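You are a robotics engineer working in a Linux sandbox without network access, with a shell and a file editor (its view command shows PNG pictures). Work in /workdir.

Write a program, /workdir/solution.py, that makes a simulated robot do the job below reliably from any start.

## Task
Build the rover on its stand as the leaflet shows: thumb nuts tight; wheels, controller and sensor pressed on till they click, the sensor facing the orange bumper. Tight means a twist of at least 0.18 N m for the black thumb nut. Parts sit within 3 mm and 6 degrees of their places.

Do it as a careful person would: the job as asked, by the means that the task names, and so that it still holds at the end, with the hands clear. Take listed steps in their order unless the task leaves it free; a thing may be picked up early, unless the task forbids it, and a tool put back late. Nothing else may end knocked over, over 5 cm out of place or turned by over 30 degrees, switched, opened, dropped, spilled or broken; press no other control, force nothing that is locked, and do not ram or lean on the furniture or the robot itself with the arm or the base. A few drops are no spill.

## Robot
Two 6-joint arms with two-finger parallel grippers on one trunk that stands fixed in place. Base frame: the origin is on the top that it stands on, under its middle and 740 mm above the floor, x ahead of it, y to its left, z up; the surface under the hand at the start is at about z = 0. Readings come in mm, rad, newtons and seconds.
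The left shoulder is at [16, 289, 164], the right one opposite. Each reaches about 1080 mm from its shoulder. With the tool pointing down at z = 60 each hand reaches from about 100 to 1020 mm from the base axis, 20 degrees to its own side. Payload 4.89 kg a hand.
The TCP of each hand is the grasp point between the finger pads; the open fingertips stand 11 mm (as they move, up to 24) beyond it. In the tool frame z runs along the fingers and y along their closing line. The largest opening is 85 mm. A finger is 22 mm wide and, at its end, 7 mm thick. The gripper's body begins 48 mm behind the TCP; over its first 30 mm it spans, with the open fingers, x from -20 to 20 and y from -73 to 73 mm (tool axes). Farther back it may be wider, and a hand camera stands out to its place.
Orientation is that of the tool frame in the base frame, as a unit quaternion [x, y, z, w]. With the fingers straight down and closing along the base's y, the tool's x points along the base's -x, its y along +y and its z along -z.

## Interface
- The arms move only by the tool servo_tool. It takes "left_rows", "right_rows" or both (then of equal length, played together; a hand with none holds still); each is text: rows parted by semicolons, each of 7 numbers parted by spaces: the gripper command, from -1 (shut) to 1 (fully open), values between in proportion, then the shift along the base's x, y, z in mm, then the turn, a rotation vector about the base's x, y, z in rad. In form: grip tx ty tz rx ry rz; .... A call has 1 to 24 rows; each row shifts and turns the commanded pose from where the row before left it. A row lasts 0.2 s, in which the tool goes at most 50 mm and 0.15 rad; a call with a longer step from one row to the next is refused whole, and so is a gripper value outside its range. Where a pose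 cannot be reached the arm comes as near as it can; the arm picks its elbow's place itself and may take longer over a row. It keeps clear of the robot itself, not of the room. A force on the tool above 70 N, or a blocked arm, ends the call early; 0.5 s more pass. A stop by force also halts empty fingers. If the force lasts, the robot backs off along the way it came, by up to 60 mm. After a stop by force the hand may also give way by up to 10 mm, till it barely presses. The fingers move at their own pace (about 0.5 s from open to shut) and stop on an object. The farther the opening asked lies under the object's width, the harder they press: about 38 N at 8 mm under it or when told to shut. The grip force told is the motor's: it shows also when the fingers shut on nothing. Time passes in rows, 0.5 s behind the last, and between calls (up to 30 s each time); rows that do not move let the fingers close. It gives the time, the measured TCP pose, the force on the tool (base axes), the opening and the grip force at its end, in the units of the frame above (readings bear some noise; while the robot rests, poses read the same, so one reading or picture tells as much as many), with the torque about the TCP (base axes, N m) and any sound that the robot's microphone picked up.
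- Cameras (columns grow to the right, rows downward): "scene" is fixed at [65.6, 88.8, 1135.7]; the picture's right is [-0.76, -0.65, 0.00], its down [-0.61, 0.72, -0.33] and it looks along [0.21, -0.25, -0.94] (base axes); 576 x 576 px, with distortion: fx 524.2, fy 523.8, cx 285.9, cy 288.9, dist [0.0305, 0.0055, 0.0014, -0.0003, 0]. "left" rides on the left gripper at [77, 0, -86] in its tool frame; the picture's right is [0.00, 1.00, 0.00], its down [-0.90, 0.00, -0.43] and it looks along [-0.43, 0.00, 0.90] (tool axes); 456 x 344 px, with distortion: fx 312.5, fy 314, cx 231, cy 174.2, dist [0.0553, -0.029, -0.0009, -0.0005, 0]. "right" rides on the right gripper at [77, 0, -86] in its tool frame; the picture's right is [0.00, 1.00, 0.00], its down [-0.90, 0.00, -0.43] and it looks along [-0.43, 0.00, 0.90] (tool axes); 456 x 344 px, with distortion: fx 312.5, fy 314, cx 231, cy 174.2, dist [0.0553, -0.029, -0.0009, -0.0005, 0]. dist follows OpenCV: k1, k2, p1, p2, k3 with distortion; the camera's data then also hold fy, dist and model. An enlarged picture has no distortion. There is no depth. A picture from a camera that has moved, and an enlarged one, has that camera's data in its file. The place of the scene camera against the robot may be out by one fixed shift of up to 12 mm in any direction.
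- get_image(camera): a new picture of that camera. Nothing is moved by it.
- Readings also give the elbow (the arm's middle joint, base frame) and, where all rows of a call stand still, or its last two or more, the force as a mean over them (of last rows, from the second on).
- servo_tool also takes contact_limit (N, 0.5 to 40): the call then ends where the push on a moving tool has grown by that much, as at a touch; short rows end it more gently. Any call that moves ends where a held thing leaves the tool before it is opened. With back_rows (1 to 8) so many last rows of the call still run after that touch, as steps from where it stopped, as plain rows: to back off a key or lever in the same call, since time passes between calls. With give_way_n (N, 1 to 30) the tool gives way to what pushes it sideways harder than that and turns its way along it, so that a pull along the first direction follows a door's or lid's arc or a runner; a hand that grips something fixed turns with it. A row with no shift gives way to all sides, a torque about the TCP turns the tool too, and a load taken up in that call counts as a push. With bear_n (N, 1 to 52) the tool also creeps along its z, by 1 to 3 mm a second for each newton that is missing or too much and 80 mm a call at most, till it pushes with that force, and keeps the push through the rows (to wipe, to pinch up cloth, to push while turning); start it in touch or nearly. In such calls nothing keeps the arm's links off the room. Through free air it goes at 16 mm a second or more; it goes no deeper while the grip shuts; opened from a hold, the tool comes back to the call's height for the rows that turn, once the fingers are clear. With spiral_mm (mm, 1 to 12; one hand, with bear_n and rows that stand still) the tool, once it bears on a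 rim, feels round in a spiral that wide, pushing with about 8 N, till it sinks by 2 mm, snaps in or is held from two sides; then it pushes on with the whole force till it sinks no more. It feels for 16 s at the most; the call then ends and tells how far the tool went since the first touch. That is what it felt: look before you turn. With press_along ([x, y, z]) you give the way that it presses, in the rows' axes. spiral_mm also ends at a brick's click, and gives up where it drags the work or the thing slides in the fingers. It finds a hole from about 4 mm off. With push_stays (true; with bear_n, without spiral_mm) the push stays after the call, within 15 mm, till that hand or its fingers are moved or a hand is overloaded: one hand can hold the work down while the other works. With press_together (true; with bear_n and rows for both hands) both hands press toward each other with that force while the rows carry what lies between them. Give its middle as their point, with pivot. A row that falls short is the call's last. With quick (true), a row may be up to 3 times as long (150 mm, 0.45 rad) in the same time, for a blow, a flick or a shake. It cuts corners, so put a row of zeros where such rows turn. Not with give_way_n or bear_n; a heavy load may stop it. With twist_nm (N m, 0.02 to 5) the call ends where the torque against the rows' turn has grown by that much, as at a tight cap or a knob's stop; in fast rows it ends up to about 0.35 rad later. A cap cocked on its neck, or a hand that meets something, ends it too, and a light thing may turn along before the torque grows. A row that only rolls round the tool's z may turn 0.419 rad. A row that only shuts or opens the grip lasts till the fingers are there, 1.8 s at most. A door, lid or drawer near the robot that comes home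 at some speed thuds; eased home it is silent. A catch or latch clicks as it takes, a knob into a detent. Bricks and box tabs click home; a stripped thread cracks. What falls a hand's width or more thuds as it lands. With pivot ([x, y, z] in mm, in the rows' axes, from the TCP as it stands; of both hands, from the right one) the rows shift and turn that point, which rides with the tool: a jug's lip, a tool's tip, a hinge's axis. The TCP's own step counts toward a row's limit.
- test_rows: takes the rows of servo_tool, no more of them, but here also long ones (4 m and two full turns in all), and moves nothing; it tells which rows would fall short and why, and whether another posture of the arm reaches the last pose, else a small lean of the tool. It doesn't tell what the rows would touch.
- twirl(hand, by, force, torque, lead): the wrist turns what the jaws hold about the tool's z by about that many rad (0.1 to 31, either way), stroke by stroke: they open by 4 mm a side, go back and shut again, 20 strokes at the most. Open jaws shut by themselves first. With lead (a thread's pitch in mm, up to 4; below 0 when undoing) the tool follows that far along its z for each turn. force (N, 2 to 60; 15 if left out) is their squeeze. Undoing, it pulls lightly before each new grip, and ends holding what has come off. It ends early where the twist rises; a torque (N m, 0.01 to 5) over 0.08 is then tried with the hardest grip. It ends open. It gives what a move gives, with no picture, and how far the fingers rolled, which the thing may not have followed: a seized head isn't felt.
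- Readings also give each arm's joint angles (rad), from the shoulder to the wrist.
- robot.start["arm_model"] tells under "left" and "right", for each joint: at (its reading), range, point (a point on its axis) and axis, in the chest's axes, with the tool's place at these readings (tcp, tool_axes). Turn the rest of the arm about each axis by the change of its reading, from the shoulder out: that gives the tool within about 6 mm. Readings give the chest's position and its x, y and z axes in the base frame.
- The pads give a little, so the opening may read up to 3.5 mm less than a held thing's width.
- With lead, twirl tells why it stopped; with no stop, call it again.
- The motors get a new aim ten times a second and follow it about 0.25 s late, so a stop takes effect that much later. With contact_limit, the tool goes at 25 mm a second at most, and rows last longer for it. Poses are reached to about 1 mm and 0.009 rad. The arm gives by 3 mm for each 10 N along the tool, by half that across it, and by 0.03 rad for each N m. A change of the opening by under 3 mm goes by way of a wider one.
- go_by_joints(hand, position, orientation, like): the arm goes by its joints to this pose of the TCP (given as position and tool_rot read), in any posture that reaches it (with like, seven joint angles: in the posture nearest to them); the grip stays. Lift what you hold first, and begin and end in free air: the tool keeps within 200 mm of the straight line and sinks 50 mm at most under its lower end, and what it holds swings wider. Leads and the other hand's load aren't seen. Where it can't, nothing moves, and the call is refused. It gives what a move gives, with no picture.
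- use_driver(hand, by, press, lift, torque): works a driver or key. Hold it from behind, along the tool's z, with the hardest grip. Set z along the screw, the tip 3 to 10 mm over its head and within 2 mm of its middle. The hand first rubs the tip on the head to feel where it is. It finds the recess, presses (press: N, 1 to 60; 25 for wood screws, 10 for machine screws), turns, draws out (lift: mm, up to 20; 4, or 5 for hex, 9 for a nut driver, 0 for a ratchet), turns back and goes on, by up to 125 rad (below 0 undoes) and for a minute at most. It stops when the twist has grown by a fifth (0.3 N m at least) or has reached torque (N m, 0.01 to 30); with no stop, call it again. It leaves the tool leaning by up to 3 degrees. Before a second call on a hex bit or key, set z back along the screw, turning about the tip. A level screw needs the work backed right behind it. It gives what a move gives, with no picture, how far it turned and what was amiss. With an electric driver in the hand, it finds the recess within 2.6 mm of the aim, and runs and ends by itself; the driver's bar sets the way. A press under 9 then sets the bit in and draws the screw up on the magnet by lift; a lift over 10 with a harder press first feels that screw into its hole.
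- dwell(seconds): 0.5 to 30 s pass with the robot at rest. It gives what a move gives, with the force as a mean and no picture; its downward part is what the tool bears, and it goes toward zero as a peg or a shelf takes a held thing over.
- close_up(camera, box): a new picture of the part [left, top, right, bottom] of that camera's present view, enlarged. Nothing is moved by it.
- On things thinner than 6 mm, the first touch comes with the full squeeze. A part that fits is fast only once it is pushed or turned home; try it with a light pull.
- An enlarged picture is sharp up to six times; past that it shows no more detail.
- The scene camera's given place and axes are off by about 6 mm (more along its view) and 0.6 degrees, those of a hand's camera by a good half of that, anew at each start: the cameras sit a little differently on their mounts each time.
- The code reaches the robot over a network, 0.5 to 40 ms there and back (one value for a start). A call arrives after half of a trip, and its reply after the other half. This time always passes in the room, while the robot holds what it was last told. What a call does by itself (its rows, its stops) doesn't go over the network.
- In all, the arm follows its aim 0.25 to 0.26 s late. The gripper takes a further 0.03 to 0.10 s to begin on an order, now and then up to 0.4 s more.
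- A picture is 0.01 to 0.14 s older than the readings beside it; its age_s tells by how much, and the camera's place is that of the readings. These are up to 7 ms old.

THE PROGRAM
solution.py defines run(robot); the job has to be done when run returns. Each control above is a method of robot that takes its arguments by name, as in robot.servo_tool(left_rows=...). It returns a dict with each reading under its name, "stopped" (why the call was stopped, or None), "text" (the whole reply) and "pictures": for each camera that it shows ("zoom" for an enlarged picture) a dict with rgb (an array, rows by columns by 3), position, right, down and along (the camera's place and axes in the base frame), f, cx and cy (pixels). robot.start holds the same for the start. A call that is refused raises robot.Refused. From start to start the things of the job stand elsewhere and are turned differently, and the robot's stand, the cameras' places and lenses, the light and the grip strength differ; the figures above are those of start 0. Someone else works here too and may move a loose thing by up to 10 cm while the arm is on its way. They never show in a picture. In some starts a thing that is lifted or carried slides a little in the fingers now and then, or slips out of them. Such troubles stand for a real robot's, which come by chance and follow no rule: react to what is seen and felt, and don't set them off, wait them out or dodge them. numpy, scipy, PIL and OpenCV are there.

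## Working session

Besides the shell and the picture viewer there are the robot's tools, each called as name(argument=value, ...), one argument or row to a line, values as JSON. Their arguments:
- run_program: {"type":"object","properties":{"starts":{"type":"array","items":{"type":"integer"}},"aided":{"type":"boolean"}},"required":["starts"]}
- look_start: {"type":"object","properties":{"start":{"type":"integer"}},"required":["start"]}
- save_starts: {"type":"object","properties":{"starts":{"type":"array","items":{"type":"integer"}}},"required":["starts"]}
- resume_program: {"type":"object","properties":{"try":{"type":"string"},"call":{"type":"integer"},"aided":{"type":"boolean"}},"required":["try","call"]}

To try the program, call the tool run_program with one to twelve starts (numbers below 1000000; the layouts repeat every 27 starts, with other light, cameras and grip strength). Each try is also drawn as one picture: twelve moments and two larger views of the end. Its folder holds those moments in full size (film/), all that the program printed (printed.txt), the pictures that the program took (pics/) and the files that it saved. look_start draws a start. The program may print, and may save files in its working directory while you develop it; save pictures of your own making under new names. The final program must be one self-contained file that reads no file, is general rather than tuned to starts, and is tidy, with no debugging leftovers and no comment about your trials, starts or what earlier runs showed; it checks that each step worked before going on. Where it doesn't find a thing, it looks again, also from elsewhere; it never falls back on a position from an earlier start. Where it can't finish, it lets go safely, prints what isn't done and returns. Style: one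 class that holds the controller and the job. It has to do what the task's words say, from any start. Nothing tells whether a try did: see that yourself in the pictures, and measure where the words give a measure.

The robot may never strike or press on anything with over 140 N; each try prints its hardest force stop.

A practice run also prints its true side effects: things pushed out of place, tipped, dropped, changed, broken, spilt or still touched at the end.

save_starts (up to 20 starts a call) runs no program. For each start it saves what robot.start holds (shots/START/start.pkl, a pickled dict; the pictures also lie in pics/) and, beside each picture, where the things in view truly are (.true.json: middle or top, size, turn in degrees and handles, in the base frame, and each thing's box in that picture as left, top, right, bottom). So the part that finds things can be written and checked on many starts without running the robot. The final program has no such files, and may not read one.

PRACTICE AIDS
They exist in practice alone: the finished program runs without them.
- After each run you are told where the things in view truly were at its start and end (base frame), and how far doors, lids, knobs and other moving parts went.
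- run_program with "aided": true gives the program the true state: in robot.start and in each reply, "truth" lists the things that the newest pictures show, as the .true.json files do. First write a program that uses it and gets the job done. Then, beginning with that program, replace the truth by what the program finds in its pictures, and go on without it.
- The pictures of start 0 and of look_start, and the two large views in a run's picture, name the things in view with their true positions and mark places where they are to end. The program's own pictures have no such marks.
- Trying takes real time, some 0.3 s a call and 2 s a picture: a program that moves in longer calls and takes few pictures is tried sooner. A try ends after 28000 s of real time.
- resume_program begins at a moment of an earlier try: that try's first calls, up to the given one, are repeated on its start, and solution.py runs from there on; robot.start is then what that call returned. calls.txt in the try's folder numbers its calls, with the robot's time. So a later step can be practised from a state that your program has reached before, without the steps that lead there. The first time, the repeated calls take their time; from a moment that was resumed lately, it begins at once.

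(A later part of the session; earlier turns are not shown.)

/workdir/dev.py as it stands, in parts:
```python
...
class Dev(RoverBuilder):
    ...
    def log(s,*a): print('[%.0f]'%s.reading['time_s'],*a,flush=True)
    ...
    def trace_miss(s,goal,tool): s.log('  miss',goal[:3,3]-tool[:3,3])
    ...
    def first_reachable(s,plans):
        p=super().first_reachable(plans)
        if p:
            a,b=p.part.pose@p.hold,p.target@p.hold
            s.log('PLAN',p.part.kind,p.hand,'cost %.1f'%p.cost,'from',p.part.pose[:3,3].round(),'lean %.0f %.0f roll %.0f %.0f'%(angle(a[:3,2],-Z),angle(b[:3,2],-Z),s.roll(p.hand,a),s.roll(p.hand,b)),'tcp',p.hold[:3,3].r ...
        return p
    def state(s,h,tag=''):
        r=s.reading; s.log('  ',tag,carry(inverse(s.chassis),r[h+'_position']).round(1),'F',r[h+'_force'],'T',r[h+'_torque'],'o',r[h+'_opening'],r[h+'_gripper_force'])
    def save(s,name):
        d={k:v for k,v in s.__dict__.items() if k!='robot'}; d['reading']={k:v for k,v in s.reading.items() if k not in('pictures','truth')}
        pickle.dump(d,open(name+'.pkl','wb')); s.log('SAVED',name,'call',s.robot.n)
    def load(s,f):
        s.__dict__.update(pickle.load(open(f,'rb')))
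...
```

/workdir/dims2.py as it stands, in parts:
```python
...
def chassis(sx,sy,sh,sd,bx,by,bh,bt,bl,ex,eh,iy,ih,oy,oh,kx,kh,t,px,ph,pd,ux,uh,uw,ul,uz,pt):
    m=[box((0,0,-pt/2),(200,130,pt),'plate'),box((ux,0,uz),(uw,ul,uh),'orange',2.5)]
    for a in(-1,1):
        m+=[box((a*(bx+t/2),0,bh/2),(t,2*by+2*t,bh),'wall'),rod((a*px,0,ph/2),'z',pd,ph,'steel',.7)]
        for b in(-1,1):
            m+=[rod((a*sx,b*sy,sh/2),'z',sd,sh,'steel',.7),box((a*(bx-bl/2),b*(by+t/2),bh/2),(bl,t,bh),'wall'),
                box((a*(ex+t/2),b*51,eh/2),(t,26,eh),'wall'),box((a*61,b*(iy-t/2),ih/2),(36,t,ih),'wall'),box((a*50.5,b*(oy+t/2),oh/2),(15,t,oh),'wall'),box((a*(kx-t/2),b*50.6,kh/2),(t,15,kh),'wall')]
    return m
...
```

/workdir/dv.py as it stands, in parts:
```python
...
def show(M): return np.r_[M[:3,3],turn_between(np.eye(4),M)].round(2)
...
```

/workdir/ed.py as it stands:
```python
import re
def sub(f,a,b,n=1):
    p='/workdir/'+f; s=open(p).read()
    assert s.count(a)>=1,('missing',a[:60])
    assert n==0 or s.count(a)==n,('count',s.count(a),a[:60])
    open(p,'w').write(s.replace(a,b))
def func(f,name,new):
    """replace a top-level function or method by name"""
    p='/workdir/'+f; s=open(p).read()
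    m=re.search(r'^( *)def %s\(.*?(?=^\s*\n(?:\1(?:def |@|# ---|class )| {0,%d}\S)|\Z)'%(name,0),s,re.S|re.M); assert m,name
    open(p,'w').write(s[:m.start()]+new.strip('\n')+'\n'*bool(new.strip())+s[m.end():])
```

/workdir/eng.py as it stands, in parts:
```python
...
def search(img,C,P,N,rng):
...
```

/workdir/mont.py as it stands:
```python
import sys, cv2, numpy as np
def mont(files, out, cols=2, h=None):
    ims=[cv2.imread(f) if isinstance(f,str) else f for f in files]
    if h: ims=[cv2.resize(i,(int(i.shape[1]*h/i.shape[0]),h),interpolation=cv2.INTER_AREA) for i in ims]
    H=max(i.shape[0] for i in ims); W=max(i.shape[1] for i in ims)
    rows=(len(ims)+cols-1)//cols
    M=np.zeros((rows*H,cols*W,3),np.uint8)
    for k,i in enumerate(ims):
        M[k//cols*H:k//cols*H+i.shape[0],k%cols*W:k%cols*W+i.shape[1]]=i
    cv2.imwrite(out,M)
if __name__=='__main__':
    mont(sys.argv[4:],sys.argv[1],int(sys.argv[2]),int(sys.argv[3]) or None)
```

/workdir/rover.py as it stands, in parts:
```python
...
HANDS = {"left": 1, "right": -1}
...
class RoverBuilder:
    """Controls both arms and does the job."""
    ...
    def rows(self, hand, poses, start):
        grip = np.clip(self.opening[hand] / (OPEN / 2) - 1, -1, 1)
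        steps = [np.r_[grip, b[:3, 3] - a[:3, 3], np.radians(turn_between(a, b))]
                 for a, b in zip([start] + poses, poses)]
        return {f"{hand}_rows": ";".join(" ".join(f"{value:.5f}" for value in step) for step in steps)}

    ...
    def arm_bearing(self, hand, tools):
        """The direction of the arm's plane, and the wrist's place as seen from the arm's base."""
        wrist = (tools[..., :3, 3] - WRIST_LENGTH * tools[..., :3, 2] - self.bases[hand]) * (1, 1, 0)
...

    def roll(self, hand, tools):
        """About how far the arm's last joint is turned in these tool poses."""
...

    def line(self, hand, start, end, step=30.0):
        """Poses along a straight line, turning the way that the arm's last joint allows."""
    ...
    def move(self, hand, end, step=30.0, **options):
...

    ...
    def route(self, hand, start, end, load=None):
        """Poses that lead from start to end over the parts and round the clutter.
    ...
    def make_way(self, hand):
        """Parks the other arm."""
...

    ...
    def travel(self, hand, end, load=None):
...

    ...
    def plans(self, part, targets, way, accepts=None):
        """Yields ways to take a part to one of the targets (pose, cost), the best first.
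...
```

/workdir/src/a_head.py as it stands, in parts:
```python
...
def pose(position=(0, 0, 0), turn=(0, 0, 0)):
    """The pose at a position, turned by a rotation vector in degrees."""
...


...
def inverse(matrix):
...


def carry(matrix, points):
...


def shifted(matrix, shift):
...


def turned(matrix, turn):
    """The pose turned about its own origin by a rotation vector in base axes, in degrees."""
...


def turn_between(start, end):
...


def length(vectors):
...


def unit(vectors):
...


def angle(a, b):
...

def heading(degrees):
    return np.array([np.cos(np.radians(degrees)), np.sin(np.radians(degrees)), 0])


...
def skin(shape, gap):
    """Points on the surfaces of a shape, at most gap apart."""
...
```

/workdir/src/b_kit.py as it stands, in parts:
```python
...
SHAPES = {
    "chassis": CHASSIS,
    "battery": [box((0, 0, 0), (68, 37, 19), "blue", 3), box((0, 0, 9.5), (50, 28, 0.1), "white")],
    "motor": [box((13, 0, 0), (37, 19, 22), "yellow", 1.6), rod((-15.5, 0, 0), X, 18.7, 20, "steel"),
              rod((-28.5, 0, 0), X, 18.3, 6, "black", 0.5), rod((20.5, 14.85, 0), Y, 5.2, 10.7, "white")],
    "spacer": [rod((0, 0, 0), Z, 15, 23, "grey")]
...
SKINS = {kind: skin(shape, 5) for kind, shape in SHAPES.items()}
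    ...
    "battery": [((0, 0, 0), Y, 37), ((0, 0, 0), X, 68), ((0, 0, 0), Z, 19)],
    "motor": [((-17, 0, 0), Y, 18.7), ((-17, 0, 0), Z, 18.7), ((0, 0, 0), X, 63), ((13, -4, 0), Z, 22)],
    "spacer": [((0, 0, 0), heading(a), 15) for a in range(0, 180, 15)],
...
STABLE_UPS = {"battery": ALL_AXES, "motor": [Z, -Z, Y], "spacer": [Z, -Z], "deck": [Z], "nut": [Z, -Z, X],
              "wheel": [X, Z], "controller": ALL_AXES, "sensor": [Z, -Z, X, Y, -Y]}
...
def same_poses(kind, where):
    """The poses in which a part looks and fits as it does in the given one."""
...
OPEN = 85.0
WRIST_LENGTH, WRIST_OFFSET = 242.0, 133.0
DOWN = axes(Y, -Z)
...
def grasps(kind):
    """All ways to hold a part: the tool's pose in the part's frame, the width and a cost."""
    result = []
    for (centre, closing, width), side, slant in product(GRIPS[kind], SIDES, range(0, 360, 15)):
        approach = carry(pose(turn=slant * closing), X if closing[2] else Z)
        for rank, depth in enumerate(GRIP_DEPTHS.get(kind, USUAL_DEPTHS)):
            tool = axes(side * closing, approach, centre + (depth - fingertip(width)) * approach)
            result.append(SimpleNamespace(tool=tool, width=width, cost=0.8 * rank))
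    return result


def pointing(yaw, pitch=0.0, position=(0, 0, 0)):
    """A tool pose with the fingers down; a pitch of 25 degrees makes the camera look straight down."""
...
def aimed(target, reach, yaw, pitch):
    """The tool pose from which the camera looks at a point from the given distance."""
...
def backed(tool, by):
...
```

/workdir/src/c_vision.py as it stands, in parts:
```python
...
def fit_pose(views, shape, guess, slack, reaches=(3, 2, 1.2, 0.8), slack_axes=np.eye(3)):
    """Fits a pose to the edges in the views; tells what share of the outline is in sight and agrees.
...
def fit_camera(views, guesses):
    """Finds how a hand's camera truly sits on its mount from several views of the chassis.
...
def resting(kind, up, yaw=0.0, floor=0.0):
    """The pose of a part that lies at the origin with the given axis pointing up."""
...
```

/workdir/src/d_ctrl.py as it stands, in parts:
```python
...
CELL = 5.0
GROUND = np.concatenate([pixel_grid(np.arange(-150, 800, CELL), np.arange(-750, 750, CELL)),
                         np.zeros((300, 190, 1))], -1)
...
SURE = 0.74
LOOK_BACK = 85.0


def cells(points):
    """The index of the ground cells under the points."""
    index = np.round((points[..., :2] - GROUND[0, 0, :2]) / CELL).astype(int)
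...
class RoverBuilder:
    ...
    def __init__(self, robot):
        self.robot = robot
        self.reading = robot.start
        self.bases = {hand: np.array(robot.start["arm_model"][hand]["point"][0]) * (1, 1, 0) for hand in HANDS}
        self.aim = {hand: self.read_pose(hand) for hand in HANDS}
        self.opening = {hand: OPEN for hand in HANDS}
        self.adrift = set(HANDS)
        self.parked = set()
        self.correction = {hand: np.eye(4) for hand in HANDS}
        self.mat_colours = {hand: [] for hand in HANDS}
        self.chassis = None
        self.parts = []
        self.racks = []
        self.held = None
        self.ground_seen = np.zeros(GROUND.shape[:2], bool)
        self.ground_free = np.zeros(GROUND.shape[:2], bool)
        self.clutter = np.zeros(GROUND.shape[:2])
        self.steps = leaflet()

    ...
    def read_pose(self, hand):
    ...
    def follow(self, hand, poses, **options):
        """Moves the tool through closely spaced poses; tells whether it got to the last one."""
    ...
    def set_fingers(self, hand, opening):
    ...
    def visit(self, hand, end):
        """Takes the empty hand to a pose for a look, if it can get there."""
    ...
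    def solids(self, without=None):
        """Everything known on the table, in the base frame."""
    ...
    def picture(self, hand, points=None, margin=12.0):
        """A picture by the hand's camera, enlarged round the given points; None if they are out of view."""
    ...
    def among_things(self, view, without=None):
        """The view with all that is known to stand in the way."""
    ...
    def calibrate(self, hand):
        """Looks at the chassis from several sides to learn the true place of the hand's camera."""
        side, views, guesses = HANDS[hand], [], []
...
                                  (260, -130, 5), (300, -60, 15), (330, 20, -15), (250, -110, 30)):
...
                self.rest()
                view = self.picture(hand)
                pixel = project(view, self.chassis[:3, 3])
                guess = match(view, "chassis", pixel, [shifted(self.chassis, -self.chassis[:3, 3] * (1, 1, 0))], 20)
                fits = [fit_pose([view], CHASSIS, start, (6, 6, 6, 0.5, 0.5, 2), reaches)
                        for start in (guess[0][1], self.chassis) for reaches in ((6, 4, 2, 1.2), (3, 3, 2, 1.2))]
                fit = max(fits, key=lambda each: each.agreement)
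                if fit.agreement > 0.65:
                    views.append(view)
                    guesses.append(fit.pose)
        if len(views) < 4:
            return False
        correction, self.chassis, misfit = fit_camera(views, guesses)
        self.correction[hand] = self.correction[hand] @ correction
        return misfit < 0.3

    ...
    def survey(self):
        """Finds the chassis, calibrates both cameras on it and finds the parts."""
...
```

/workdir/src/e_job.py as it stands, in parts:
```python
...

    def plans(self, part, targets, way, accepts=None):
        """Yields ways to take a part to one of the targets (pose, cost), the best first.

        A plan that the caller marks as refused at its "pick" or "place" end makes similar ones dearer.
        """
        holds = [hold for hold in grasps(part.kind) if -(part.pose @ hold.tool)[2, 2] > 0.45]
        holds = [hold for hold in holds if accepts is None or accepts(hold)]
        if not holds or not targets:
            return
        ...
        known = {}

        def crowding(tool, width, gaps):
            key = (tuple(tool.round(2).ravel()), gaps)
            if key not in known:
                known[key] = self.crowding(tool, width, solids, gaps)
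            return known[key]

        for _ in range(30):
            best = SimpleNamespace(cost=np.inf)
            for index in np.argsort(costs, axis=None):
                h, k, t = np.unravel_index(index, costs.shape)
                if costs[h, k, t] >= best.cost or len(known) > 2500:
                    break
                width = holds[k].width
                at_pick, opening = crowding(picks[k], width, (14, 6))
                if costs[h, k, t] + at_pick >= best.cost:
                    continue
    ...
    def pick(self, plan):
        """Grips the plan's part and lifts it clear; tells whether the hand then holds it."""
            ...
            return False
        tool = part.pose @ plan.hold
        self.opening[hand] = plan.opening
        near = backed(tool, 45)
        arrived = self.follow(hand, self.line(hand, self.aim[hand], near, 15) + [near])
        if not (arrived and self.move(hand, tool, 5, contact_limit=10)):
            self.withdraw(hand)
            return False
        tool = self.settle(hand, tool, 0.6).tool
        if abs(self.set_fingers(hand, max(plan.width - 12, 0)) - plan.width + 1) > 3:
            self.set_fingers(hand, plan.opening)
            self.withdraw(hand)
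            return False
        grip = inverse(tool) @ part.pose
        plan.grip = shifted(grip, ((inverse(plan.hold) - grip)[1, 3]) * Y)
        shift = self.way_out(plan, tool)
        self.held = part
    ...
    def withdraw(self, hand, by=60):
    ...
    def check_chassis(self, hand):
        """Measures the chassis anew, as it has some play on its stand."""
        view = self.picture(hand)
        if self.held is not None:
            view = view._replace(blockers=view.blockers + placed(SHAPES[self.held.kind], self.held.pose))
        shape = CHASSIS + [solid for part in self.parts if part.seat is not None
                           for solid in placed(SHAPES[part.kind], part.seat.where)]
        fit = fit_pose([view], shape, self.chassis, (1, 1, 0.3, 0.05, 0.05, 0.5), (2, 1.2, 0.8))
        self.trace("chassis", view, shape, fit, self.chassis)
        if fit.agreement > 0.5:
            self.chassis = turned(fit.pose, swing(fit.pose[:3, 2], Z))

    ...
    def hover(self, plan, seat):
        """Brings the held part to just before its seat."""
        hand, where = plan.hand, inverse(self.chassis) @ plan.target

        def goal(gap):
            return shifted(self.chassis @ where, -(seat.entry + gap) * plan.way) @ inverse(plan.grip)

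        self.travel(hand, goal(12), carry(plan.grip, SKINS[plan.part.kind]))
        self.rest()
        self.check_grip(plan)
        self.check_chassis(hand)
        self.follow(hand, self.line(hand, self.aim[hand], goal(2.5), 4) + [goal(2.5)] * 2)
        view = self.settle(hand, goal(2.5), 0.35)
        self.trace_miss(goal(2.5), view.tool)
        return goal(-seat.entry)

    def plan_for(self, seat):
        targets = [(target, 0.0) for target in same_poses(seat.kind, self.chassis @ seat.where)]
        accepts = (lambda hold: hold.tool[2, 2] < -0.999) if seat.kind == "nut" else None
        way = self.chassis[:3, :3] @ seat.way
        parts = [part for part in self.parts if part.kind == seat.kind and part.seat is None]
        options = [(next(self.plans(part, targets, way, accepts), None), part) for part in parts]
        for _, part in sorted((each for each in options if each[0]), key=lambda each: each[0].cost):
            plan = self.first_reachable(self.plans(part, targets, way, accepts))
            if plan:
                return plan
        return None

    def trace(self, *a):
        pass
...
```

```bash
cd /workdir && grep -v "found" runs/013_start1/printed.txt | cut -c1-190 | head -48; python3 mont.py tmp/a.png 4 260 runs/013_start1/o00[1-8].jpg
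```

```text
[32] cal left True [ 1.01 -1.14  4.47 -0.06  0.4   0.13] [299.08 -50.53  43.35   0.     0.    -0.06]
[87] cal right True [-4.58 -5.51  0.63 -0.21  0.05 -0.65] [299.06 -49.29  43.59   0.    -0.     0.47]
[102] SAVED survey call 119
[105] PLAN battery left cost 1.8 from [329. 139.   9.] lean 0 0 roll 26 49 tcp [-0.   0.  16.5] w 37 43 45
[111]   sight o1 a0.93 s1.00 [ 0.21  0.39 -0.69] [-0.03 -0.03  0.07]
[124]   grip o2 a1.00 s0.88 [-0.54 -0.04  0.29] [-0.05  0.12  0.14]
[124]   chassis o3 a1.00 s0.34 [-0.13 -1.19 -0.6 ] [-0.   -0.   -0.52]
[129]   miss [ 0.56 -0.74  0.22]
[130]    in [ 0.5  0.8 26.6] F [-1.7, 1.4, 8.2] T [0.07, 0.05, -0.07] o 37.0 29.1
[130]    depth left -0.04564631102942003
[134]   seat o4 a1.00 s1.00 [-0.56  0.22 -0.28] [ 0.33 -0.03  0.39]
[134] SAVED step0 call 153
[134] PLAN motor left cost 1.0 from [209. 134.  11.] lean 0 0 roll 23 -126 tcp [-17.    0.   17.7] w 18.7 32.7 26.7
[138]   sight o5 a0.92 s1.00 [ 0.4  -0.   -0.46] [0.13 0.28 0.01]
[154]   grip o6 a0.93 s0.63 [-0.09 -0.26  0.29] [ 0.13 -0.06  0.13]
[154]   chassis o7 a0.79 s0.50 [0.29 0.16 0.48] [-0.01  0.   -0.08]
[159]   miss [-0.23  0.71 -0.51]
[161]    in [-27.8 -51.   28.9] F [0.2, 4.0, 6.7] T [0.13, 0.1, -0.1] o 18.9 28.9
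[161]    depth left -0.2734793474779196
[165]   seat o8 a0.86 s1.00 [ 0.3  -0.88 -0.53] [-0.4   2.11  0.28]
[165] PLAN motor left cost 0.8 from [171.  75.  11.] lean 0 0 roll 46 47 tcp [-17.    0.  -17.7] w 18.7 32.7 26.7
[173]   sight o9 a0.91 s1.00 [ 0.35  0.12 -0.49] [ 0.08 -0.04 -0.46]
[185]   grip o10 a0.93 s0.92 [-0.06 -0.08  0.44] [-0.14  0.32  0.6 ]
[185]   chassis o11 a0.85 s0.45 [-0.66 -0.35 -0.18] [-0.01 -0.    0.17]
[190]   miss [-0.24 -0.53 -0.21]
[192]    in [-27.9  51.2  29. ] F [2.3, 0.6, 4.8] T [-0.04, 0.0, -0.03] o 18.7 28.6
[192]    depth left -0.42717526035746234
[197]   seat o12 a0.94 s1.00 [-0.51  0.32 -0.91] [ 0.05 -0.47 -0.02]
   test: right hand would fall short: row 18, 19, 20, 21, 22, 23 (row 18: the arm would meet the robot's body; short by 31.0 mm and 0.0 rad; another posture of the arm reaches the last pose)
   test: left hand would fall short: row 18, 19, 20, 21, 22, 23, 24 (row 18: the arm would meet the other arm; short by 22.0 mm and 0.052 rad; no clear posture reaches the last pose from her
   test: right hand would fall short: row 19, 20, 21, 22, 23 (row 19: the arm would meet the robot's body; short by 31.0 mm and 0.0 rad; another posture of the arm reaches the last pose)
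   test: left hand would fall short: row 19, 20, 21, 22, 23, 24 (row 19: the arm would meet the other arm; short by 43.0 mm and 0.227 rad; no clear posture reaches the last pose from here)
   test: right hand would fall short: row 21, 22, 23 (row 21: the arm would meet the robot's body; short by 16.0 mm and 0.0 rad; another posture of the arm reaches the last pose)
   test: right hand would fall short: row 16, 17, 18, 19, 20, 21 (row 16: the arm would meet the robot's body; short by 12.0 mm and 0.0 rad; another posture of the arm reaches the last pose)
   test: left hand would fall short: row 19, 20, 21, 22, 23, 24 (row 19: the arm would meet the other arm; short by 51.0 mm and 0.087 rad; no clear posture reaches the last pose from here)
   test: right hand would fall short: row 18, 19, 20, 21, 22, 23 (row 18: the arm would meet the robot's body; short by 31.0 mm and 0.0 rad; another posture of the arm reaches the last pose)
   test: left hand would fall short: row 18, 19, 20, 21, 22, 23, 24 (row 18: the arm would meet the other arm; short by 22.0 mm and 0.052 rad; no clear posture reaches the last pose from her
   test: right hand would fall short: row 19, 20, 21, 22, 23 (row 19: the arm would meet the robot's body; short by 31.0 mm and 0.0 rad; another posture of the arm reaches the last pose)
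   test: left hand would fall short: row 19, 20, 21, 22, 23, 24 (row 19: the arm would meet the other arm; short by 43.0 mm and 0.227 rad; no clear posture reaches the last pose from here)
   test: right hand would fall short: row 21, 22, 23 (row 21: the arm would meet the robot's body; short by 16.0 mm and 0.0 rad; another posture of the arm reaches the last pose)
   test: right hand would fall short: row 16, 17, 18, 19, 20, 21 (row 16: the arm would meet the robot's body; short by 12.0 mm and 0.0 rad; another posture of the arm reaches the last pose)
   test: left hand would fall short: row 19, 20, 21, 22, 23, 24 (row 19: the arm would meet the other arm; short by 51.0 mm and 0.087 rad; no clear posture reaches the last pose from here)
   test: right hand would fall short: row 18, 19, 20, 21, 22, 23 (row 18: the arm would meet the robot's body; short by 31.0 mm and 0.0 rad; another posture of the arm reaches the last pose)
   test: left hand would fall short: row 18, 19, 20, 21, 22, 23, 24 (row 18: the arm would meet the other arm; short by 22.0 mm and 0.052 rad; no clear posture reaches the last pose from her
   test: left hand would fall short: row 19, 20, 21, 22, 23, 24 (row 19: the arm would meet the other arm; short by 43.0 mm and 0.227 rad; no clear posture reaches the last pose from here)
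   test: right hand would fall short: row 19, 20, 21, 22, 23 (row 19: the arm would meet the robot's body; short by 31.0 mm and 0.0 rad; another posture of the arm reaches the last pose)
   test: right hand would fall short: row 21, 22, 23 (row 21: the arm would meet the robot's body; short by 16.0 mm and 0.0 rad; another posture of the arm reaches the last pose)
   test: left hand would fall short: row 19, 20, 21, 22, 23, 24 (row 19: the arm would meet the other arm; short by 51.0 mm and 0.087 rad; no clear posture reaches the last pose from here)
```

View /workdir/tmp/a.png

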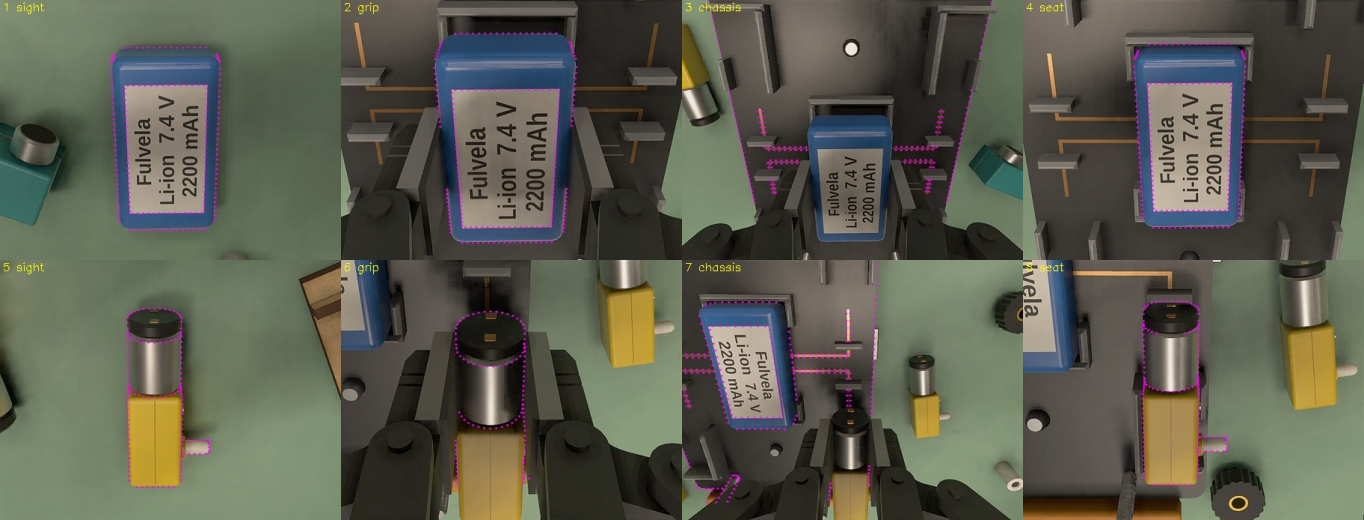

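```bash
cd /workdir && cat > t6.py <<'E'
from dev import *
import sys
b=Dev.__new__(Dev); b.load('runs/013_start1/step0.pkl')
seat=b.steps[1][2]; print(seat.name,show(b.chassis@seat.where))
for part in b.parts:
    if part.kind=='motor':
        t=time.time(); p=next(b.plans(part,[(b.chassis@seat.where,0)],-Z),None); print(show(part.pose),part.pose[2,2].round(1),round(time.time()-t,2))
        if p:
            a,c=p.part.pose@p.hold,p.target@p.hold; print('   ',p.hand,p.cost,angle(a[:3,2],-Z),angle(c[:3,2],-Z),b.roll(p.hand,a),b.roll(p.hand,c),p.width,c[:3,3])
            r=b.route(p.hand,shifted(a,60*Z),shifted(c,15*Z)); print(np.array([np.r_[x[:3,3],b.roll(p.hand,x)] for x in r]).round()[::3].tolist())
E
python3 t6.py; tail -30 runs/013_start1/calls.txt | cut -c1-200 | head -5
```

```text
rear left motor [ 344.39 -101.07   53.98 -180.      0.07    0.  ]
[ 259.43 -158.51   10.87    0.08    0.16 -171.04] 1.0 0.02
[170.99  74.68  10.79   3.24 179.82  -0.69] -1.0 0.02
    left 1.1307542449043342 0.4628253762419625 8.537736462515939e-07 46.35712329261236 -130.33566667571972 18.7 [ 327.39 -101.06   71.7 ]
[[194.0, 67.0, 89.0, 39.0], [211.0, 45.0, 100.0, 17.0], [229.0, 23.0, 100.0, -5.0], [246.0, 1.0, 100.0, -27.0], [263.0, -21.0, 100.0, -49.0], [281.0, -43.0, 100.0, -71.0], [298.0, -65.0, 87.0, -94.0], [316.0, -86.0, 87.0, -116.0], [327.0, -101.0, 87.0, -130.0]]
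[208.62 134.16  10.78  -0.17   0.09 -16.12] 1.0 0.0
[ 242.64 -273.1    10.78  172.18   51.5    -0.02] -1.0 0.03
    right 2.923037125105602 0.2836863362413054 8.537736462515939e-07 31.35208214526375 -31.433016625251014 18.7 [ 327.39 -101.06   71.7 ]
[[243.0, -256.0, 89.0, 22.0], [285.0, -179.0, 88.0, -5.0], [327.0, -101.0, 87.0, -31.0]]
220 203.1 s test_rows
221 203.2 s test_rows
222 203.3 s test_rows
223 203.3 s test_rows
224 203.4 s test_rows
```

```bash
cd /workdir && cat > solution.py <<'E'
import sys
sys.path.insert(0,'/workdir')
from dev import *
def run(robot):
    b=RoverBuilder(robot); rng=np.random.default_rng(int(abs(robot.start['left_position'][1])*10)); out=[]
    for h in HANDS: b.move(h, shifted(b.aim[h], max(0, 350 - b.aim[h][2, 3]) * Z))
    for h,s in HANDS.items():
        b.make_way(h); b.travel(h,pointing(0,0,(420,300*s,300))); n=0
        while n<330:
            p=np.array([rng.uniform(20,330),s*rng.uniform(-120,500),rng.choice([28,45,110])])
            if length((p-b.bases[h])[:2])<105 or length(p[:2])<100: continue
            T=pose(p,heading(rng.uniform(0,360))*rng.choice([0,15,30,45,55]))@pointing(rng.uniform(0,360))
            w=length(b.arm_bearing(h,T)[1])
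            if abs(b.roll(h,T))>172 or w<190 or (w>330 and length((p-b.bases[h])[:2])>220 and p[0]>200) : continue
            P=b.line(h,b.aim[h],backed(T,150),200); P=[P[k] for k in np.unique(np.linspace(0,len(P)-1,8).astype(int))]+[backed(T,75),T]
            try: t=robot.test_rows(**b.rows(h,P,b.aim[h]))['text']
            except robot.Refused as e: continue
            n+=1; out.append((h,T,len(P),[l for l in t.split('\n') if 'fall short' in l]))
    pickle.dump((out,b.bases),open('reach.pkl','wb'))
E
```

```text
(no output)
```

run_program(
  starts=[1],
)

```text
start 1: the program ran to its end; ended at 27 s after 666 calls; force stops 0; side effects: none; picture: runs/014_start1/film.png
truly, at the start (base frame, mm): yellow gear motor middle [173.0, 81.0, 11.0], turned -3.0 degrees; yellow gear motor middle [211.0, 140.0, 11.0], turned 164.0 degrees; yellow gear motor middle [262.0, -163.0, 11.0], turned 9.0 degrees; yellow gear motor middle [245.0, -278.0, 11.0], turned -147.0 degrees; blue battery pack middle [330.0, 139.0, 10.0], turned 89.0 degrees; wooden deck middle [508.0, -318.0, 26.0], turned -123.0 degrees; white spacer middle [394.0, 168.0, 12.0], turned -91.0 degrees; white spacer middle [179.0, -248.0, 12.0], turned -116.0 degrees; white spacer middle [97.0, 227.0, 12.0], turned -120.0 degrees; white spacer middle [312.0, 305.0, 12.0], turned -150.0 degrees; rover wheel middle [210.0, 227.0, 34.0], turned 8.0 degrees; rover wheel middle [202.0, 286.0, 34.0], turned -172.0 degrees; rover wheel middle [299.0, -387.0, 34.0], turned -29.0 degrees; rover wheel middle [270.0, -440.0, 34.0], turned 151.0 degrees; black thumb nut middle [324.0, -213.0, 9.0], turned -93.0 degrees; black thumb nut middle [162.0, -19.0, 9.0], turned 10.0 degrees
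truly, at the end (base frame, mm): yellow gear motor middle [173.0, 81.0, 11.0], turned -3.0 degrees; yellow gear motor middle [211.0, 140.0, 11.0], turned 164.0 degrees; yellow gear motor middle [262.0, -163.0, 11.0], turned 9.0 degrees; yellow gear motor middle [245.0, -278.0, 11.0], turned -147.0 degrees; blue battery pack middle [330.0, 139.0, 10.0], turned 89.0 degrees; wooden deck middle [508.0, -318.0, 26.0], turned -123.0 degrees; white spacer middle [394.0, 168.0, 12.0], turned -91.0 degrees; white spacer middle [179.0, -248.0, 12.0], turned -116.0 degrees; white spacer middle [97.0, 227.0, 12.0], turned -120.0 degrees; white spacer middle [312.0, 305.0, 12.0], turned -150.0 degrees; rover wheel middle [210.0, 227.0, 34.0], turned 8.0 degrees; rover wheel middle [202.0, 286.0, 34.0], turned -172.0 degrees; rover wheel middle [299.0, -387.0, 34.0], turned -29.0 degrees; rover wheel middle [270.0, -440.0, 34.0], turned 151.0 degrees; black thumb nut middle [324.0, -213.0, 9.0], turned -93.0 degrees; black thumb nut middle [162.0, -19.0, 9.0], turned 10.0 degrees
```

```bash
cd /workdir && cat > t7.py <<'E'
from dv import *
import collections
out,bases=pickle.load(open('runs/014_start1/reach.pkl','rb'))
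def seg(p,a,b):
    d=b-a; t=np.clip(((p-a)*d).sum(-1)/(d*d).sum(-1),0,1); return length(p-a-t[...,None]*d)
def feats(h,T):
    s=HANDS[h]; base=bases[h]; z=T[:3,2]; W=T[:3,3]-242*z; w=(W-base)*(1,1,0)
    az=np.arctan2(w[1],w[0])+s*np.arcsin(min(1,133/length(w))); u=np.array([np.cos(az),np.sin(az),0]); n=-s*np.cross(Z,u)
    a=unit(np.cross(z,n)); a*=s*np.sign(1) ; a=a if np.cross(-Z,n)@u*s>0 else -a
    P=W-100*a-133*n; S=base+164*Z; D=length(P-S); rho,hh=(P-S)@u,(P-S)@Z
    el=np.arctan2(hh,rho)+np.arccos(np.clip((425**2+D*D-392**2)/(2*425*D),-1,1)); E=S+425*(np.cos(el)*u+np.sin(el)*Z)
    body=carry(T,np.outer(np.linspace(-242,-60,8),Z)); cam=carry(T,[(77,0,-100)]); fing=carry(T,[(0,55,-40),(0,-55,-40),(0,45,0),(0,-45,0)])
    d=lambda p,a,b:seg(p,a,b).min()
    pole=lambda a,b:seg(np.zeros(3),a*(1,1,0),b*(1,1,0)+1e-6)
    f=dict(D=D,el=np.degrees(el),bh=d(body,S,S+131*n),ch=d(cam,S,S+131*n),fh=d(fing,S,S+131*n),bb=d(body,base,S),cb=d(cam,base,S),fb=d(fing,base,S),
      bu=d(body,S+131*n,E+131*n),cu=d(cam,S+131*n,E+131*n),wu=d(np.array([W-100*a]),S+131*n,E+131*n),cf=d(cam,E,P),bf=d(body,E,P),pb=length(body[:,:2]).min(),pc=length(cam[0,:2]),pw=pole(W,W-100*a),pu=pole(S+131*n,E+131*n),pf=pole(E,P),lat=abs(z@n))
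    return f
F=[];L=[];R=collections.Counter()
for h,T,n,t in out:
    rows=[int(x) for x in re.search(r'row ([\d, ]+) \(',t[0]).group(1).split(',')] if t else []
    if rows and rows[0]<n: R['early']+=1
    if rows and n not in rows: R['only early']+=1; continue
    if t: R[re.search(r'\(row \d+: ([^;]*)',t[0]).group(1)]+=1
    if t and 'other arm' in t[0]: continue
    F.append(feats(h,T)); L.append(bool(rows))
print(R); L=np.array(L); K=list(F[0]); A=np.array([[f[k] for k in K] for f in F]); print(len(L),L.sum())
print({k:np.percentile(A[~L,i],[0,1]).round().tolist() for i,k in enumerate(K)}); print(A[~L].max(0)[[1,-1]])
left=L.copy()
for it in range(7):
    sc=[(left&(A[:,i]<np.percentile(A[~L,i],0.5))).sum() for i in range(len(K))]; i=int(np.argmax(sc)); left&=~(A[:,i]<np.percentile(A[~L,i],0.5)); print(K[i],sc[i],left.sum())
print(K); print(A[left][:10].round().astype(int))
E
python3 t7.py
```

```text
Counter({"the arm would meet the robot's body": 201, 'early': 183, 'the arm would meet the other arm': 31, 'only early': 21, 'joint 6 at its end (1 is at the shoulder)': 8, "the arm can't take that pose from this posture": 2})
608 211
{'D': [150.0, 152.0], 'el': [53.0, 62.0], 'bh': [154.0, 158.0], 'ch': [97.0, 117.0], 'fh': [96.0, 122.0], 'bb': [146.0, 174.0], 'cb': [108.0, 162.0], 'fb': [110.0, 115.0], 'bu': [156.0, 160.0], 'cu': [109.0, 121.0], 'wu': [138.0, 140.0], 'cf': [72.0, 109.0], 'bf': [127.0, 133.0], 'pb': [45.0, 61.0], 'pc': [28.0, 59.0], 'pw': [32.0, 43.0], 'pu': [88.0, 163.0], 'pf': [145.0, 173.0], 'lat': [0.0, 0.0]}
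[137.96   0.82]
D 103 108
fh 33 75
pf 20 55
el 11 44
bb 7 37
pb 7 30
pc 4 26
['D', 'el', 'bh', 'ch', 'fh', 'bb', 'cb', 'fb', 'bu', 'cu', 'wu', 'cf', 'bf', 'pb', 'pc', 'pw', 'pu', 'pf', 'lat']
[[234  95 190 167 137 184 213 112 202 167 213 226 158 514 462 507 301 400   0]
 [175 116 244 321 255 255 332 261 248 325 162 235 155 168  97 207 417 312   0]
 [186  87 263 340 274 305 384 314 263 340 172 303 166 367 454 391 298 431   1]
 [284  87 249 294 197 244 306 176 261 295 255 248 156  90 144  90 397 177   0]
 [184  96 216 295 220 203 288 174 235 308 170 212 143 243 338 238 316 374   1]
 [269  64 363 458 419 386 476 452 308 444 242 262 165 102 171 149 198 286   1]
 [454  66 396 358 369 402 378 351 390 332 362 188 166 124 115 137 210 237   0]
 [266  86 210 218 149 197 237 123 226 218 240 236 154  84 198  84 361 215   0]
 [253  74 350 437 375 376 475 406 327 435 229 304 166 181 266 246 257 374   1]
 [248  90 325 399 321 351 411 317 325 400 226 248 166 108 138 108 367 269   0]]
```

```bash
cd /workdir && cat >> t7.py <<'E'
print('----')
th=dict(D=160,bh=160,fh=120,ch=120,bb=160,fb=115,cb=140,pf=165,pu=150,pb=110,pc=100,pw=110,cf=115,cu=120)
def rep(th):
    m=np.min([A[:,K.index(k)]-v for k,v in th.items()],0)
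    print([(lo,int(((m>=lo)&(m<hi)).sum()),int((L&(m>=lo)&(m<hi)).sum())) for lo,hi in zip((-200,-40,-20,-10,0,10,20,40),(-40,-20,-10,0,10,20,40,999))]); return m
m=rep(th); print(A[L&(m>10)].round().astype(int)); print(A[~L&(m<-40)].round().astype(int)[:6])
for k in th: print(k,end=' '); rep({j:v for j,v in th.items() if j!=k})
E
python3 t7.py | sed -n '/----/,$p'
```

```text
----
[(-200, 135, 110), (-40, 66, 49), (-20, 42, 27), (-10, 48, 12), (0, 51, 3), (10, 37, 4), (20, 91, 4), (40, 138, 2)]
[[186  87 263 340 274 305 384 314 263 340 172 303 166 367 454 391 298 431   1]
 [190  54 264 331 366 296 409 413 202 294 175 304 149 183 124 240 242 373   1]
 [184  96 216 295 220 203 288 174 235 308 170 212 143 243 338 238 316 374   1]
 [454  66 396 358 369 402 378 351 390 332 362 188 166 124 115 137 210 237   0]
 [253  74 350 437 375 376 475 406 327 435 229 304 166 181 266 246 257 374   1]
 [187  65 273 339 362 304 410 398 223 322 172 297 157 178 111 220 230 357   1]
 [190  63 279 408 381 309 439 404 231 386 175 280 159 121 200 196 211 337   1]
 [171 133 189 191 151 258 295 242 189 191 157 280 166 186 146 272 302 409   0]
 [293  79 229 314 205 218 295 173 236 317 261 240 161 307 323 284 274 391   0]
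 [196  44 239 388 403 274 433 435 163 287 180 270 136 146 129 182 175 306   0]]
[[191  77 288 313 347 318 375 361 255 312 175 272 165 118  59 165 264 318   0]
 [357  85 451 453 419 470 493 437 401 446 307 269 166  52  68  42 352 187   0]
 [311  89 333 319 281 350 369 292 333 319 275 256 166 114  58 111 358 254   0]
 [434  67 492 419 485 487 424 472 451 402 352 154 155 128  85  40 229 159   0]
 [387  82 473 504 433 486 506 439 422 497 326 184 164  67 170  32 336 170   0]
 [406  74 486 500 439 504 502 450 433 491 337 190 166 107 161  40 273 173   0]]
D [(-200, 97, 72), (-40, 47, 30), (-20, 31, 16), (-10, 46, 21), (0, 44, 9), (10, 43, 16), (20, 98, 21), (40, 202, 26)]
bh [(-200, 125, 100), (-40, 72, 55), (-20, 45, 30), (-10, 46, 12), (0, 50, 3), (10, 40, 5), (20, 91, 4), (40, 139, 2)]
fh [(-200, 133, 108), (-40, 64, 48), (-20, 41, 27), (-10, 51, 14), (0, 46, 3), (10, 40, 5), (20, 89, 4), (40, 144, 2)]
ch [(-200, 135, 110), (-40, 66, 49), (-20, 41, 27), (-10, 49, 12), (0, 51, 3), (10, 37, 4), (20, 91, 4), (40, 138, 2)]
bb [(-200, 135, 110), (-40, 66, 49), (-20, 40, 26), (-10, 50, 13), (0, 51, 3), (10, 37, 4), (20, 91, 4), (40, 138, 2)]
fb [(-200, 135, 110), (-40, 63, 46), (-20, 42, 27), (-10, 45, 12), (0, 53, 5), (10, 39, 5), (20, 91, 4), (40, 140, 2)]
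cb [(-200, 134, 109), (-40, 67, 50), (-20, 42, 27), (-10, 48, 12), (0, 51, 3), (10, 37, 4), (20, 91, 4), (40, 138, 2)]
pf [(-200, 132, 107), (-40, 67, 50), (-20, 43, 28), (-10, 48, 13), (0, 51, 3), (10, 38, 4), (20, 90, 4), (40, 139, 2)]
pu [(-200, 132, 108), (-40, 65, 48), (-20, 43, 29), (-10, 47, 13), (0, 53, 3), (10, 35, 4), (20, 93, 4), (40, 140, 2)]
pb [(-200, 134, 109), (-40, 67, 50), (-20, 41, 27), (-10, 44, 8), (0, 51, 4), (10, 36, 5), (20, 89, 6), (40, 146, 2)]
pc [(-200, 128, 107), (-40, 64, 50), (-20, 39, 26), (-10, 48, 12), (0, 53, 4), (10, 34, 5), (20, 91, 5), (40, 151, 2)]
pw [(-200, 125, 108), (-40, 64, 50), (-20, 41, 28), (-10, 49, 12), (0, 49, 3), (10, 43, 4), (20, 86, 4), (40, 151, 2)]
cf [(-200, 134, 110), (-40, 65, 49), (-20, 41, 27), (-10, 47, 12), (0, 49, 3), (10, 37, 4), (20, 89, 4), (40, 146, 2)]
cu [(-200, 135, 110), (-40, 66, 49), (-20, 42, 27), (-10, 48, 12), (0, 51, 3), (10, 37, 4), (20, 91, 4), (40, 138, 2)]
```

```bash
cd /workdir && python3 - <<'E'
from ed import *
f='src/d_ctrl.py'
func(f,'strain','''
    def headroom(self, hand, tools):
        """About how far the arm stays from folding up and from meeting its own shoulder or the mast."""
        bearing, side = np.radians(self.arm_bearing(hand, tools)[0]), HANDS[hand]
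        inward = side * np.stack([np.sin(bearing), -np.cos(bearing), 0 * bearing], -1)
        foot, shoulder = self.bases[hand], self.bases[hand] + SHOULDER_HEIGHT * Z
        wrist = tools[..., :3, 3] - WRIST_LENGTH * tools[..., :3, 2]
        forearm_end = wrist + side * WRIST_LINK * unit(np.cross(tools[..., :3, 2], inward)) - WRIST_OFFSET * inward
        margins = [length(forearm_end - shoulder) - 160, 790 - length(forearm_end - shoulder),
                   from_segment(0 * Z, foot, forearm_end * (1, 1, 0)) - 160]
        for point, radius in HAND_BALLS:
            centre = tools[..., :3, :3] @ point + tools[..., :3, 3]
            margins += [from_segment(centre, shoulder, shoulder + WRIST_OFFSET * inward) - radius - 103,
                        from_segment(centre, foot, shoulder) - radius - 103, length(centre[..., :2]) - radius - 60]
        return np.min(margins, 0)

    def strain(self, hand, tools):
        """A cost for how awkward tool poses are for an arm."""
        roll, room = self.roll(hand, tools), self.headroom(hand, tools)
        lean = np.degrees(np.arccos(np.clip(-tools[..., 2, 2], -1, 1)))
        crossing = np.maximum(0, -HANDS[hand] * tools[..., 1, 3] - 130) / 40
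        cost = 0.04 * lean + (roll / 200) ** 2 + np.maximum(0, 15 - room) / 5 + crossing
        return np.where((abs(roll) > 165) | (room < -35) | (lean > 62), np.inf, cost)
''')
sub('src/b_kit.py','WRIST_LENGTH, WRIST_OFFSET = 242.0, 133.0','''SHOULDER_HEIGHT, WRIST_OFFSET, WRIST_LINK, WRIST_LENGTH = 164.0, 133.0, 100.0, 242.0
HAND_BALLS = [((0, 0, -60), 55), ((0, 0, -150), 55), ((0, 0, -242), 50), ((77, 0, -100), 25),
              ((0, 50, -20), 15), ((0, -50, -20), 15)]''')
sub('src/a_head.py','def heading(','''def from_segment(points, start, end):
    way = end - start
    share = np.clip(((points - start) * way).sum(-1) / (way * way).sum(-1), 0, 1)
    return length(points - start - share[..., None] * way)


def heading(''')
sub('src/b_kit.py','''[((-17, 0, 0), Y, 18.7), ((-17, 0, 0), Z, 18.7), ((0, 0, 0), X, 63), ((13, -4, 0), Z, 22)],''','''[((0, 0, 0), X, 63), ((13, -4, 0), Z, 22)]
    + [((-17, 0, 0), np.roll(heading(a), 1), 18.7) for a in (0, 20, 90, 160)],''')
sub('src/b_kit.py','X if closing[2] else Z)','X if abs(closing[2]) > 0.01 else Z)')
sub(f,'''            if len(views) < 6 and self.visit(hand, aimed(self.chassis[:3, 3], reach, side * yaw, pitch)):''','''            target = carry(self.chassis, (x, y * side, 0))
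            if len(views) < 6 and self.visit(hand, aimed(target, reach, side * yaw, pitch)):''')
sub(f,'''        for reach, yaw, pitch in ((270, 50, 10), (250, 0, 0), (340, 0, 35), (210, -50, 25), (240, -90, -20),
                                  (260, -130, 5), (300, -60, 15), (330, 20, -15), (250, -110, 30)):''','''        for x, y, reach, yaw, pitch in CALIBRATION_VIEWS:''')
sub(f,'LOOK_BACK = 85.0','''LOOK_BACK = 85.0
# The point on the chassis that the camera looks at, its distance, and the tool's yaw and pitch.
CALIBRATION_VIEWS = [(0, 0, 270, 50, 10), (30, -80, 250, 0, 0), (20, 90, 260, 0, 30), (-60, 0, 230, -70, 25),
                     (70, 0, 240, -90, -20), (0, 0, 260, -135, 5), (0, 0, 300, -60, 15), (0, 0, 330, 20, -15),
                     (0, 0, 250, -110, 30)]''')
sub(f,'''        self.chassis = None
''','''        self.chassis = None
        self.chassis_by_hand = {}
''')
sub(f,'''        correction, self.chassis, misfit = fit_camera(views, guesses)
''','''        correction, self.chassis, misfit = fit_camera(views, guesses)
        self.chassis_by_hand[hand] = self.chassis
''')
f='src/e_job.py'
sub(f,'''        fit = fit_pose([view], shape, self.chassis, (1, 1, 0.3, 0.05, 0.05, 0.5), (2, 1.2, 0.8))
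        self.trace("chassis", view, shape, fit, self.chassis)''','''        self.chassis = self.chassis_by_hand[hand]
        fit = fit_pose([view], shape, self.chassis, (0.7, 0.7, 0.3, 0.02, 0.02, 0.3), (2, 1.2, 0.8))
        self.trace("chassis", view, shape, fit, self.chassis)''')
func(f,'settle','''
    def settle(self, hand, goal, way, tolerance):
        """Nudges the tool till it truly stands on the line along way through the goal; gives its pose."""
        for attempt in range(4):
            tool = self.picture(hand, carry(goal, [(-20, -20, 20), (20, 20, 20)])).tool
            miss = goal[:3, 3] - tool[:3, 3]
            twist = turn_between(tool, goal)
            self.trace_miss(goal, tool)
            if attempt == 3 or (length(np.cross(miss, way)) < tolerance + 0.1 * attempt and length(miss) < 1.2
                                and length(twist) < 0.3):
                return tool
            target = shifted(turned(self.aim[hand], twist * (length(twist) > 0.2)), miss * (1 if length(miss) > 1.5 else 0.6))
            self.follow(hand, [target] * 2)
''')
sub(f,'tool = self.settle(hand, tool, 0.6).tool','tool = self.settle(hand, tool, tool[:3, 2], 1.2)')
sub(f,'''        view = self.settle(hand, goal(2.5), 0.35)
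        self.trace_miss(goal(2.5), view.tool)
''','''        self.settle(hand, goal(2.5), plan.way, 0.45)
''')
sub(f,'''    def plan_for(self, seat):''','''    def free_spots(self, part):
        """A few places on the mat, with their costs, where a part can be laid down and gripped again."""
        taken = self.clutter > 0
        taken[cells(skin(self.solids(without=part), 5))] = True
        room = ndimage.distance_transform_edt(~taken & self.ground_seen) * CELL - length(SKINS[part.kind][:, :2]).max()
        reach = np.min([length(GROUND - base) for base in self.bases.values()], 0)
        cost = (np.maximum(0, 45 - room) / 6 + np.maximum(0, 330 - reach) / 15 + np.maximum(0, 200 - GROUND[..., 0]) / 15
                + length((GROUND - part.pose[:3, 3])[..., :2]) / 400)
        cost[room < 8] = np.inf
        spots = []
        while len(spots) < 4 and np.isfinite(cost.min()):
            best = np.unravel_index(cost.argmin(), cost.shape)
            spots.append((GROUND[best], cost[best]))
            cost[length(GROUND - GROUND[best]) < 80] = np.inf
        return spots

    def plan_regrasp(self, part, seat):
        """A plan that lays a part down in the open, turned as far as it can toward the way it goes in."""
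        wanted = np.array([target[2, :3] for target in same_poses(part.kind, seat.where)])
        targets = [(shifted(resting(part.kind, up, yaw), spot), cost + angle(1, (wanted @ up).max()) / 8)
                   for spot, cost in self.free_spots(part) for up in STABLE_UPS[part.kind] for yaw in range(0, 360, 30)]
        return self.first_reachable(self.plans(part, targets, -Z))

    def lay_down(self, plan):
        """Sets the held part down on the mat at the plan's target."""
        hand, goal = plan.hand, plan.target @ inverse(plan.grip)
        self.travel(hand, shifted(goal, 12 * Z), carry(plan.grip, SKINS[plan.part.kind]))
        self.move(hand, shifted(self.aim[hand], -13 * Z), 3, contact_limit=4)
        self.release(plan)
        plan.part.pose = plan.target

    def release(self, plan):
        self.set_fingers(plan.hand, plan.release)
        self.held = None
        self.withdraw(plan.hand, 70)

    def plan_for(self, seat):''')
sub(f,'''            if plan:
                return plan
        return None

    def trace(''','''            if plan:
                return plan
        return None

    def trace(''')
sub(f,'''        for _ in range(30):
            best''','''        for _ in range(tries):
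            best''')
sub(f,'def plans(self, part, targets, way, accepts=None):','def plans(self, part, targets, way, accepts=None, tries=12):')
E
./build.sh; cat >> t7.py <<'E'
print('====')
b=RoverBuilder.__new__(RoverBuilder); b.bases=bases
M=[]
for h,T,n,t in out:
    rows=[int(x) for x in re.search(r'row ([\d, ]+) \(',t[0]).group(1).split(',')] if t else []
    if (rows and n not in rows) or (t and 'other arm' in t[0]): continue
    M.append(b.headroom(h,T))
m=np.array(M); print([(lo,int(((m>=lo)&(m<hi)).sum()),int((L&(m>=lo)&(m<hi)).sum())) for lo,hi in zip((-200,-35,-20,-10,0,10,20,40),(-35,-20,-10,0,10,20,40,999))])
E
python3 t7.py | sed -n '/====/,$p'
cat > solution.py <<'E'
import sys
sys.path.insert(0,'/workdir')
from dev import *
def run(robot):
    b=Dev(robot); ok=b.survey(); b.save('survey')
    for k,step in enumerate(b.steps[:4]):
        for seat in step:
            plan=b.plan_for(seat)
            if not plan:
                parts=[p for p in b.parts if p.kind==seat.kind and p.seat is None]
                part=max(parts,key=lambda p:p.pose[2,:3]@seat.where[2,:3])
                plan=b.plan_regrasp(part,seat)
                if not plan or not b.pick(plan): print('FAIL',seat.name); return
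                b.lay_down(plan); plan=b.plan_for(seat)
            if not plan or not b.pick(plan): print('FAIL',seat.name); return
            h=plan.hand; end=b.hover(plan,seat)
            b.move(h,shifted(b.aim[h],plan.way*(seat.entry+2.5+3)),3,contact_limit=12)
            b.state(h,'in'); b.log('   depth left',(end[:3,3]-b.read_pose(h)[:3,3])@plan.way)
            b.release(plan); plan.part.seat=seat; plan.part.quality=1; seat.part=plan.part
            b.set_fingers(h,OPEN)
            w=b.chassis@seat.where; v=b.among_things(b.picture(h,carry(w,SKINS[seat.kind])),plan.part)
            b.trace('seat',v,seat.kind,fit_pose([v],SHAPES[seat.kind],w,(1,1,1,1,1,1)),w)
        b.save('step%d'%k)
    print('cpu',time.process_time()); print('\n'*3000)
E
```

```text
====
[(-200, 132, 119), (-35, 42, 32), (-20, 49, 35), (-10, 44, 8), (0, 43, 7), (10, 47, 3), (20, 90, 5), (40, 161, 2)]
```

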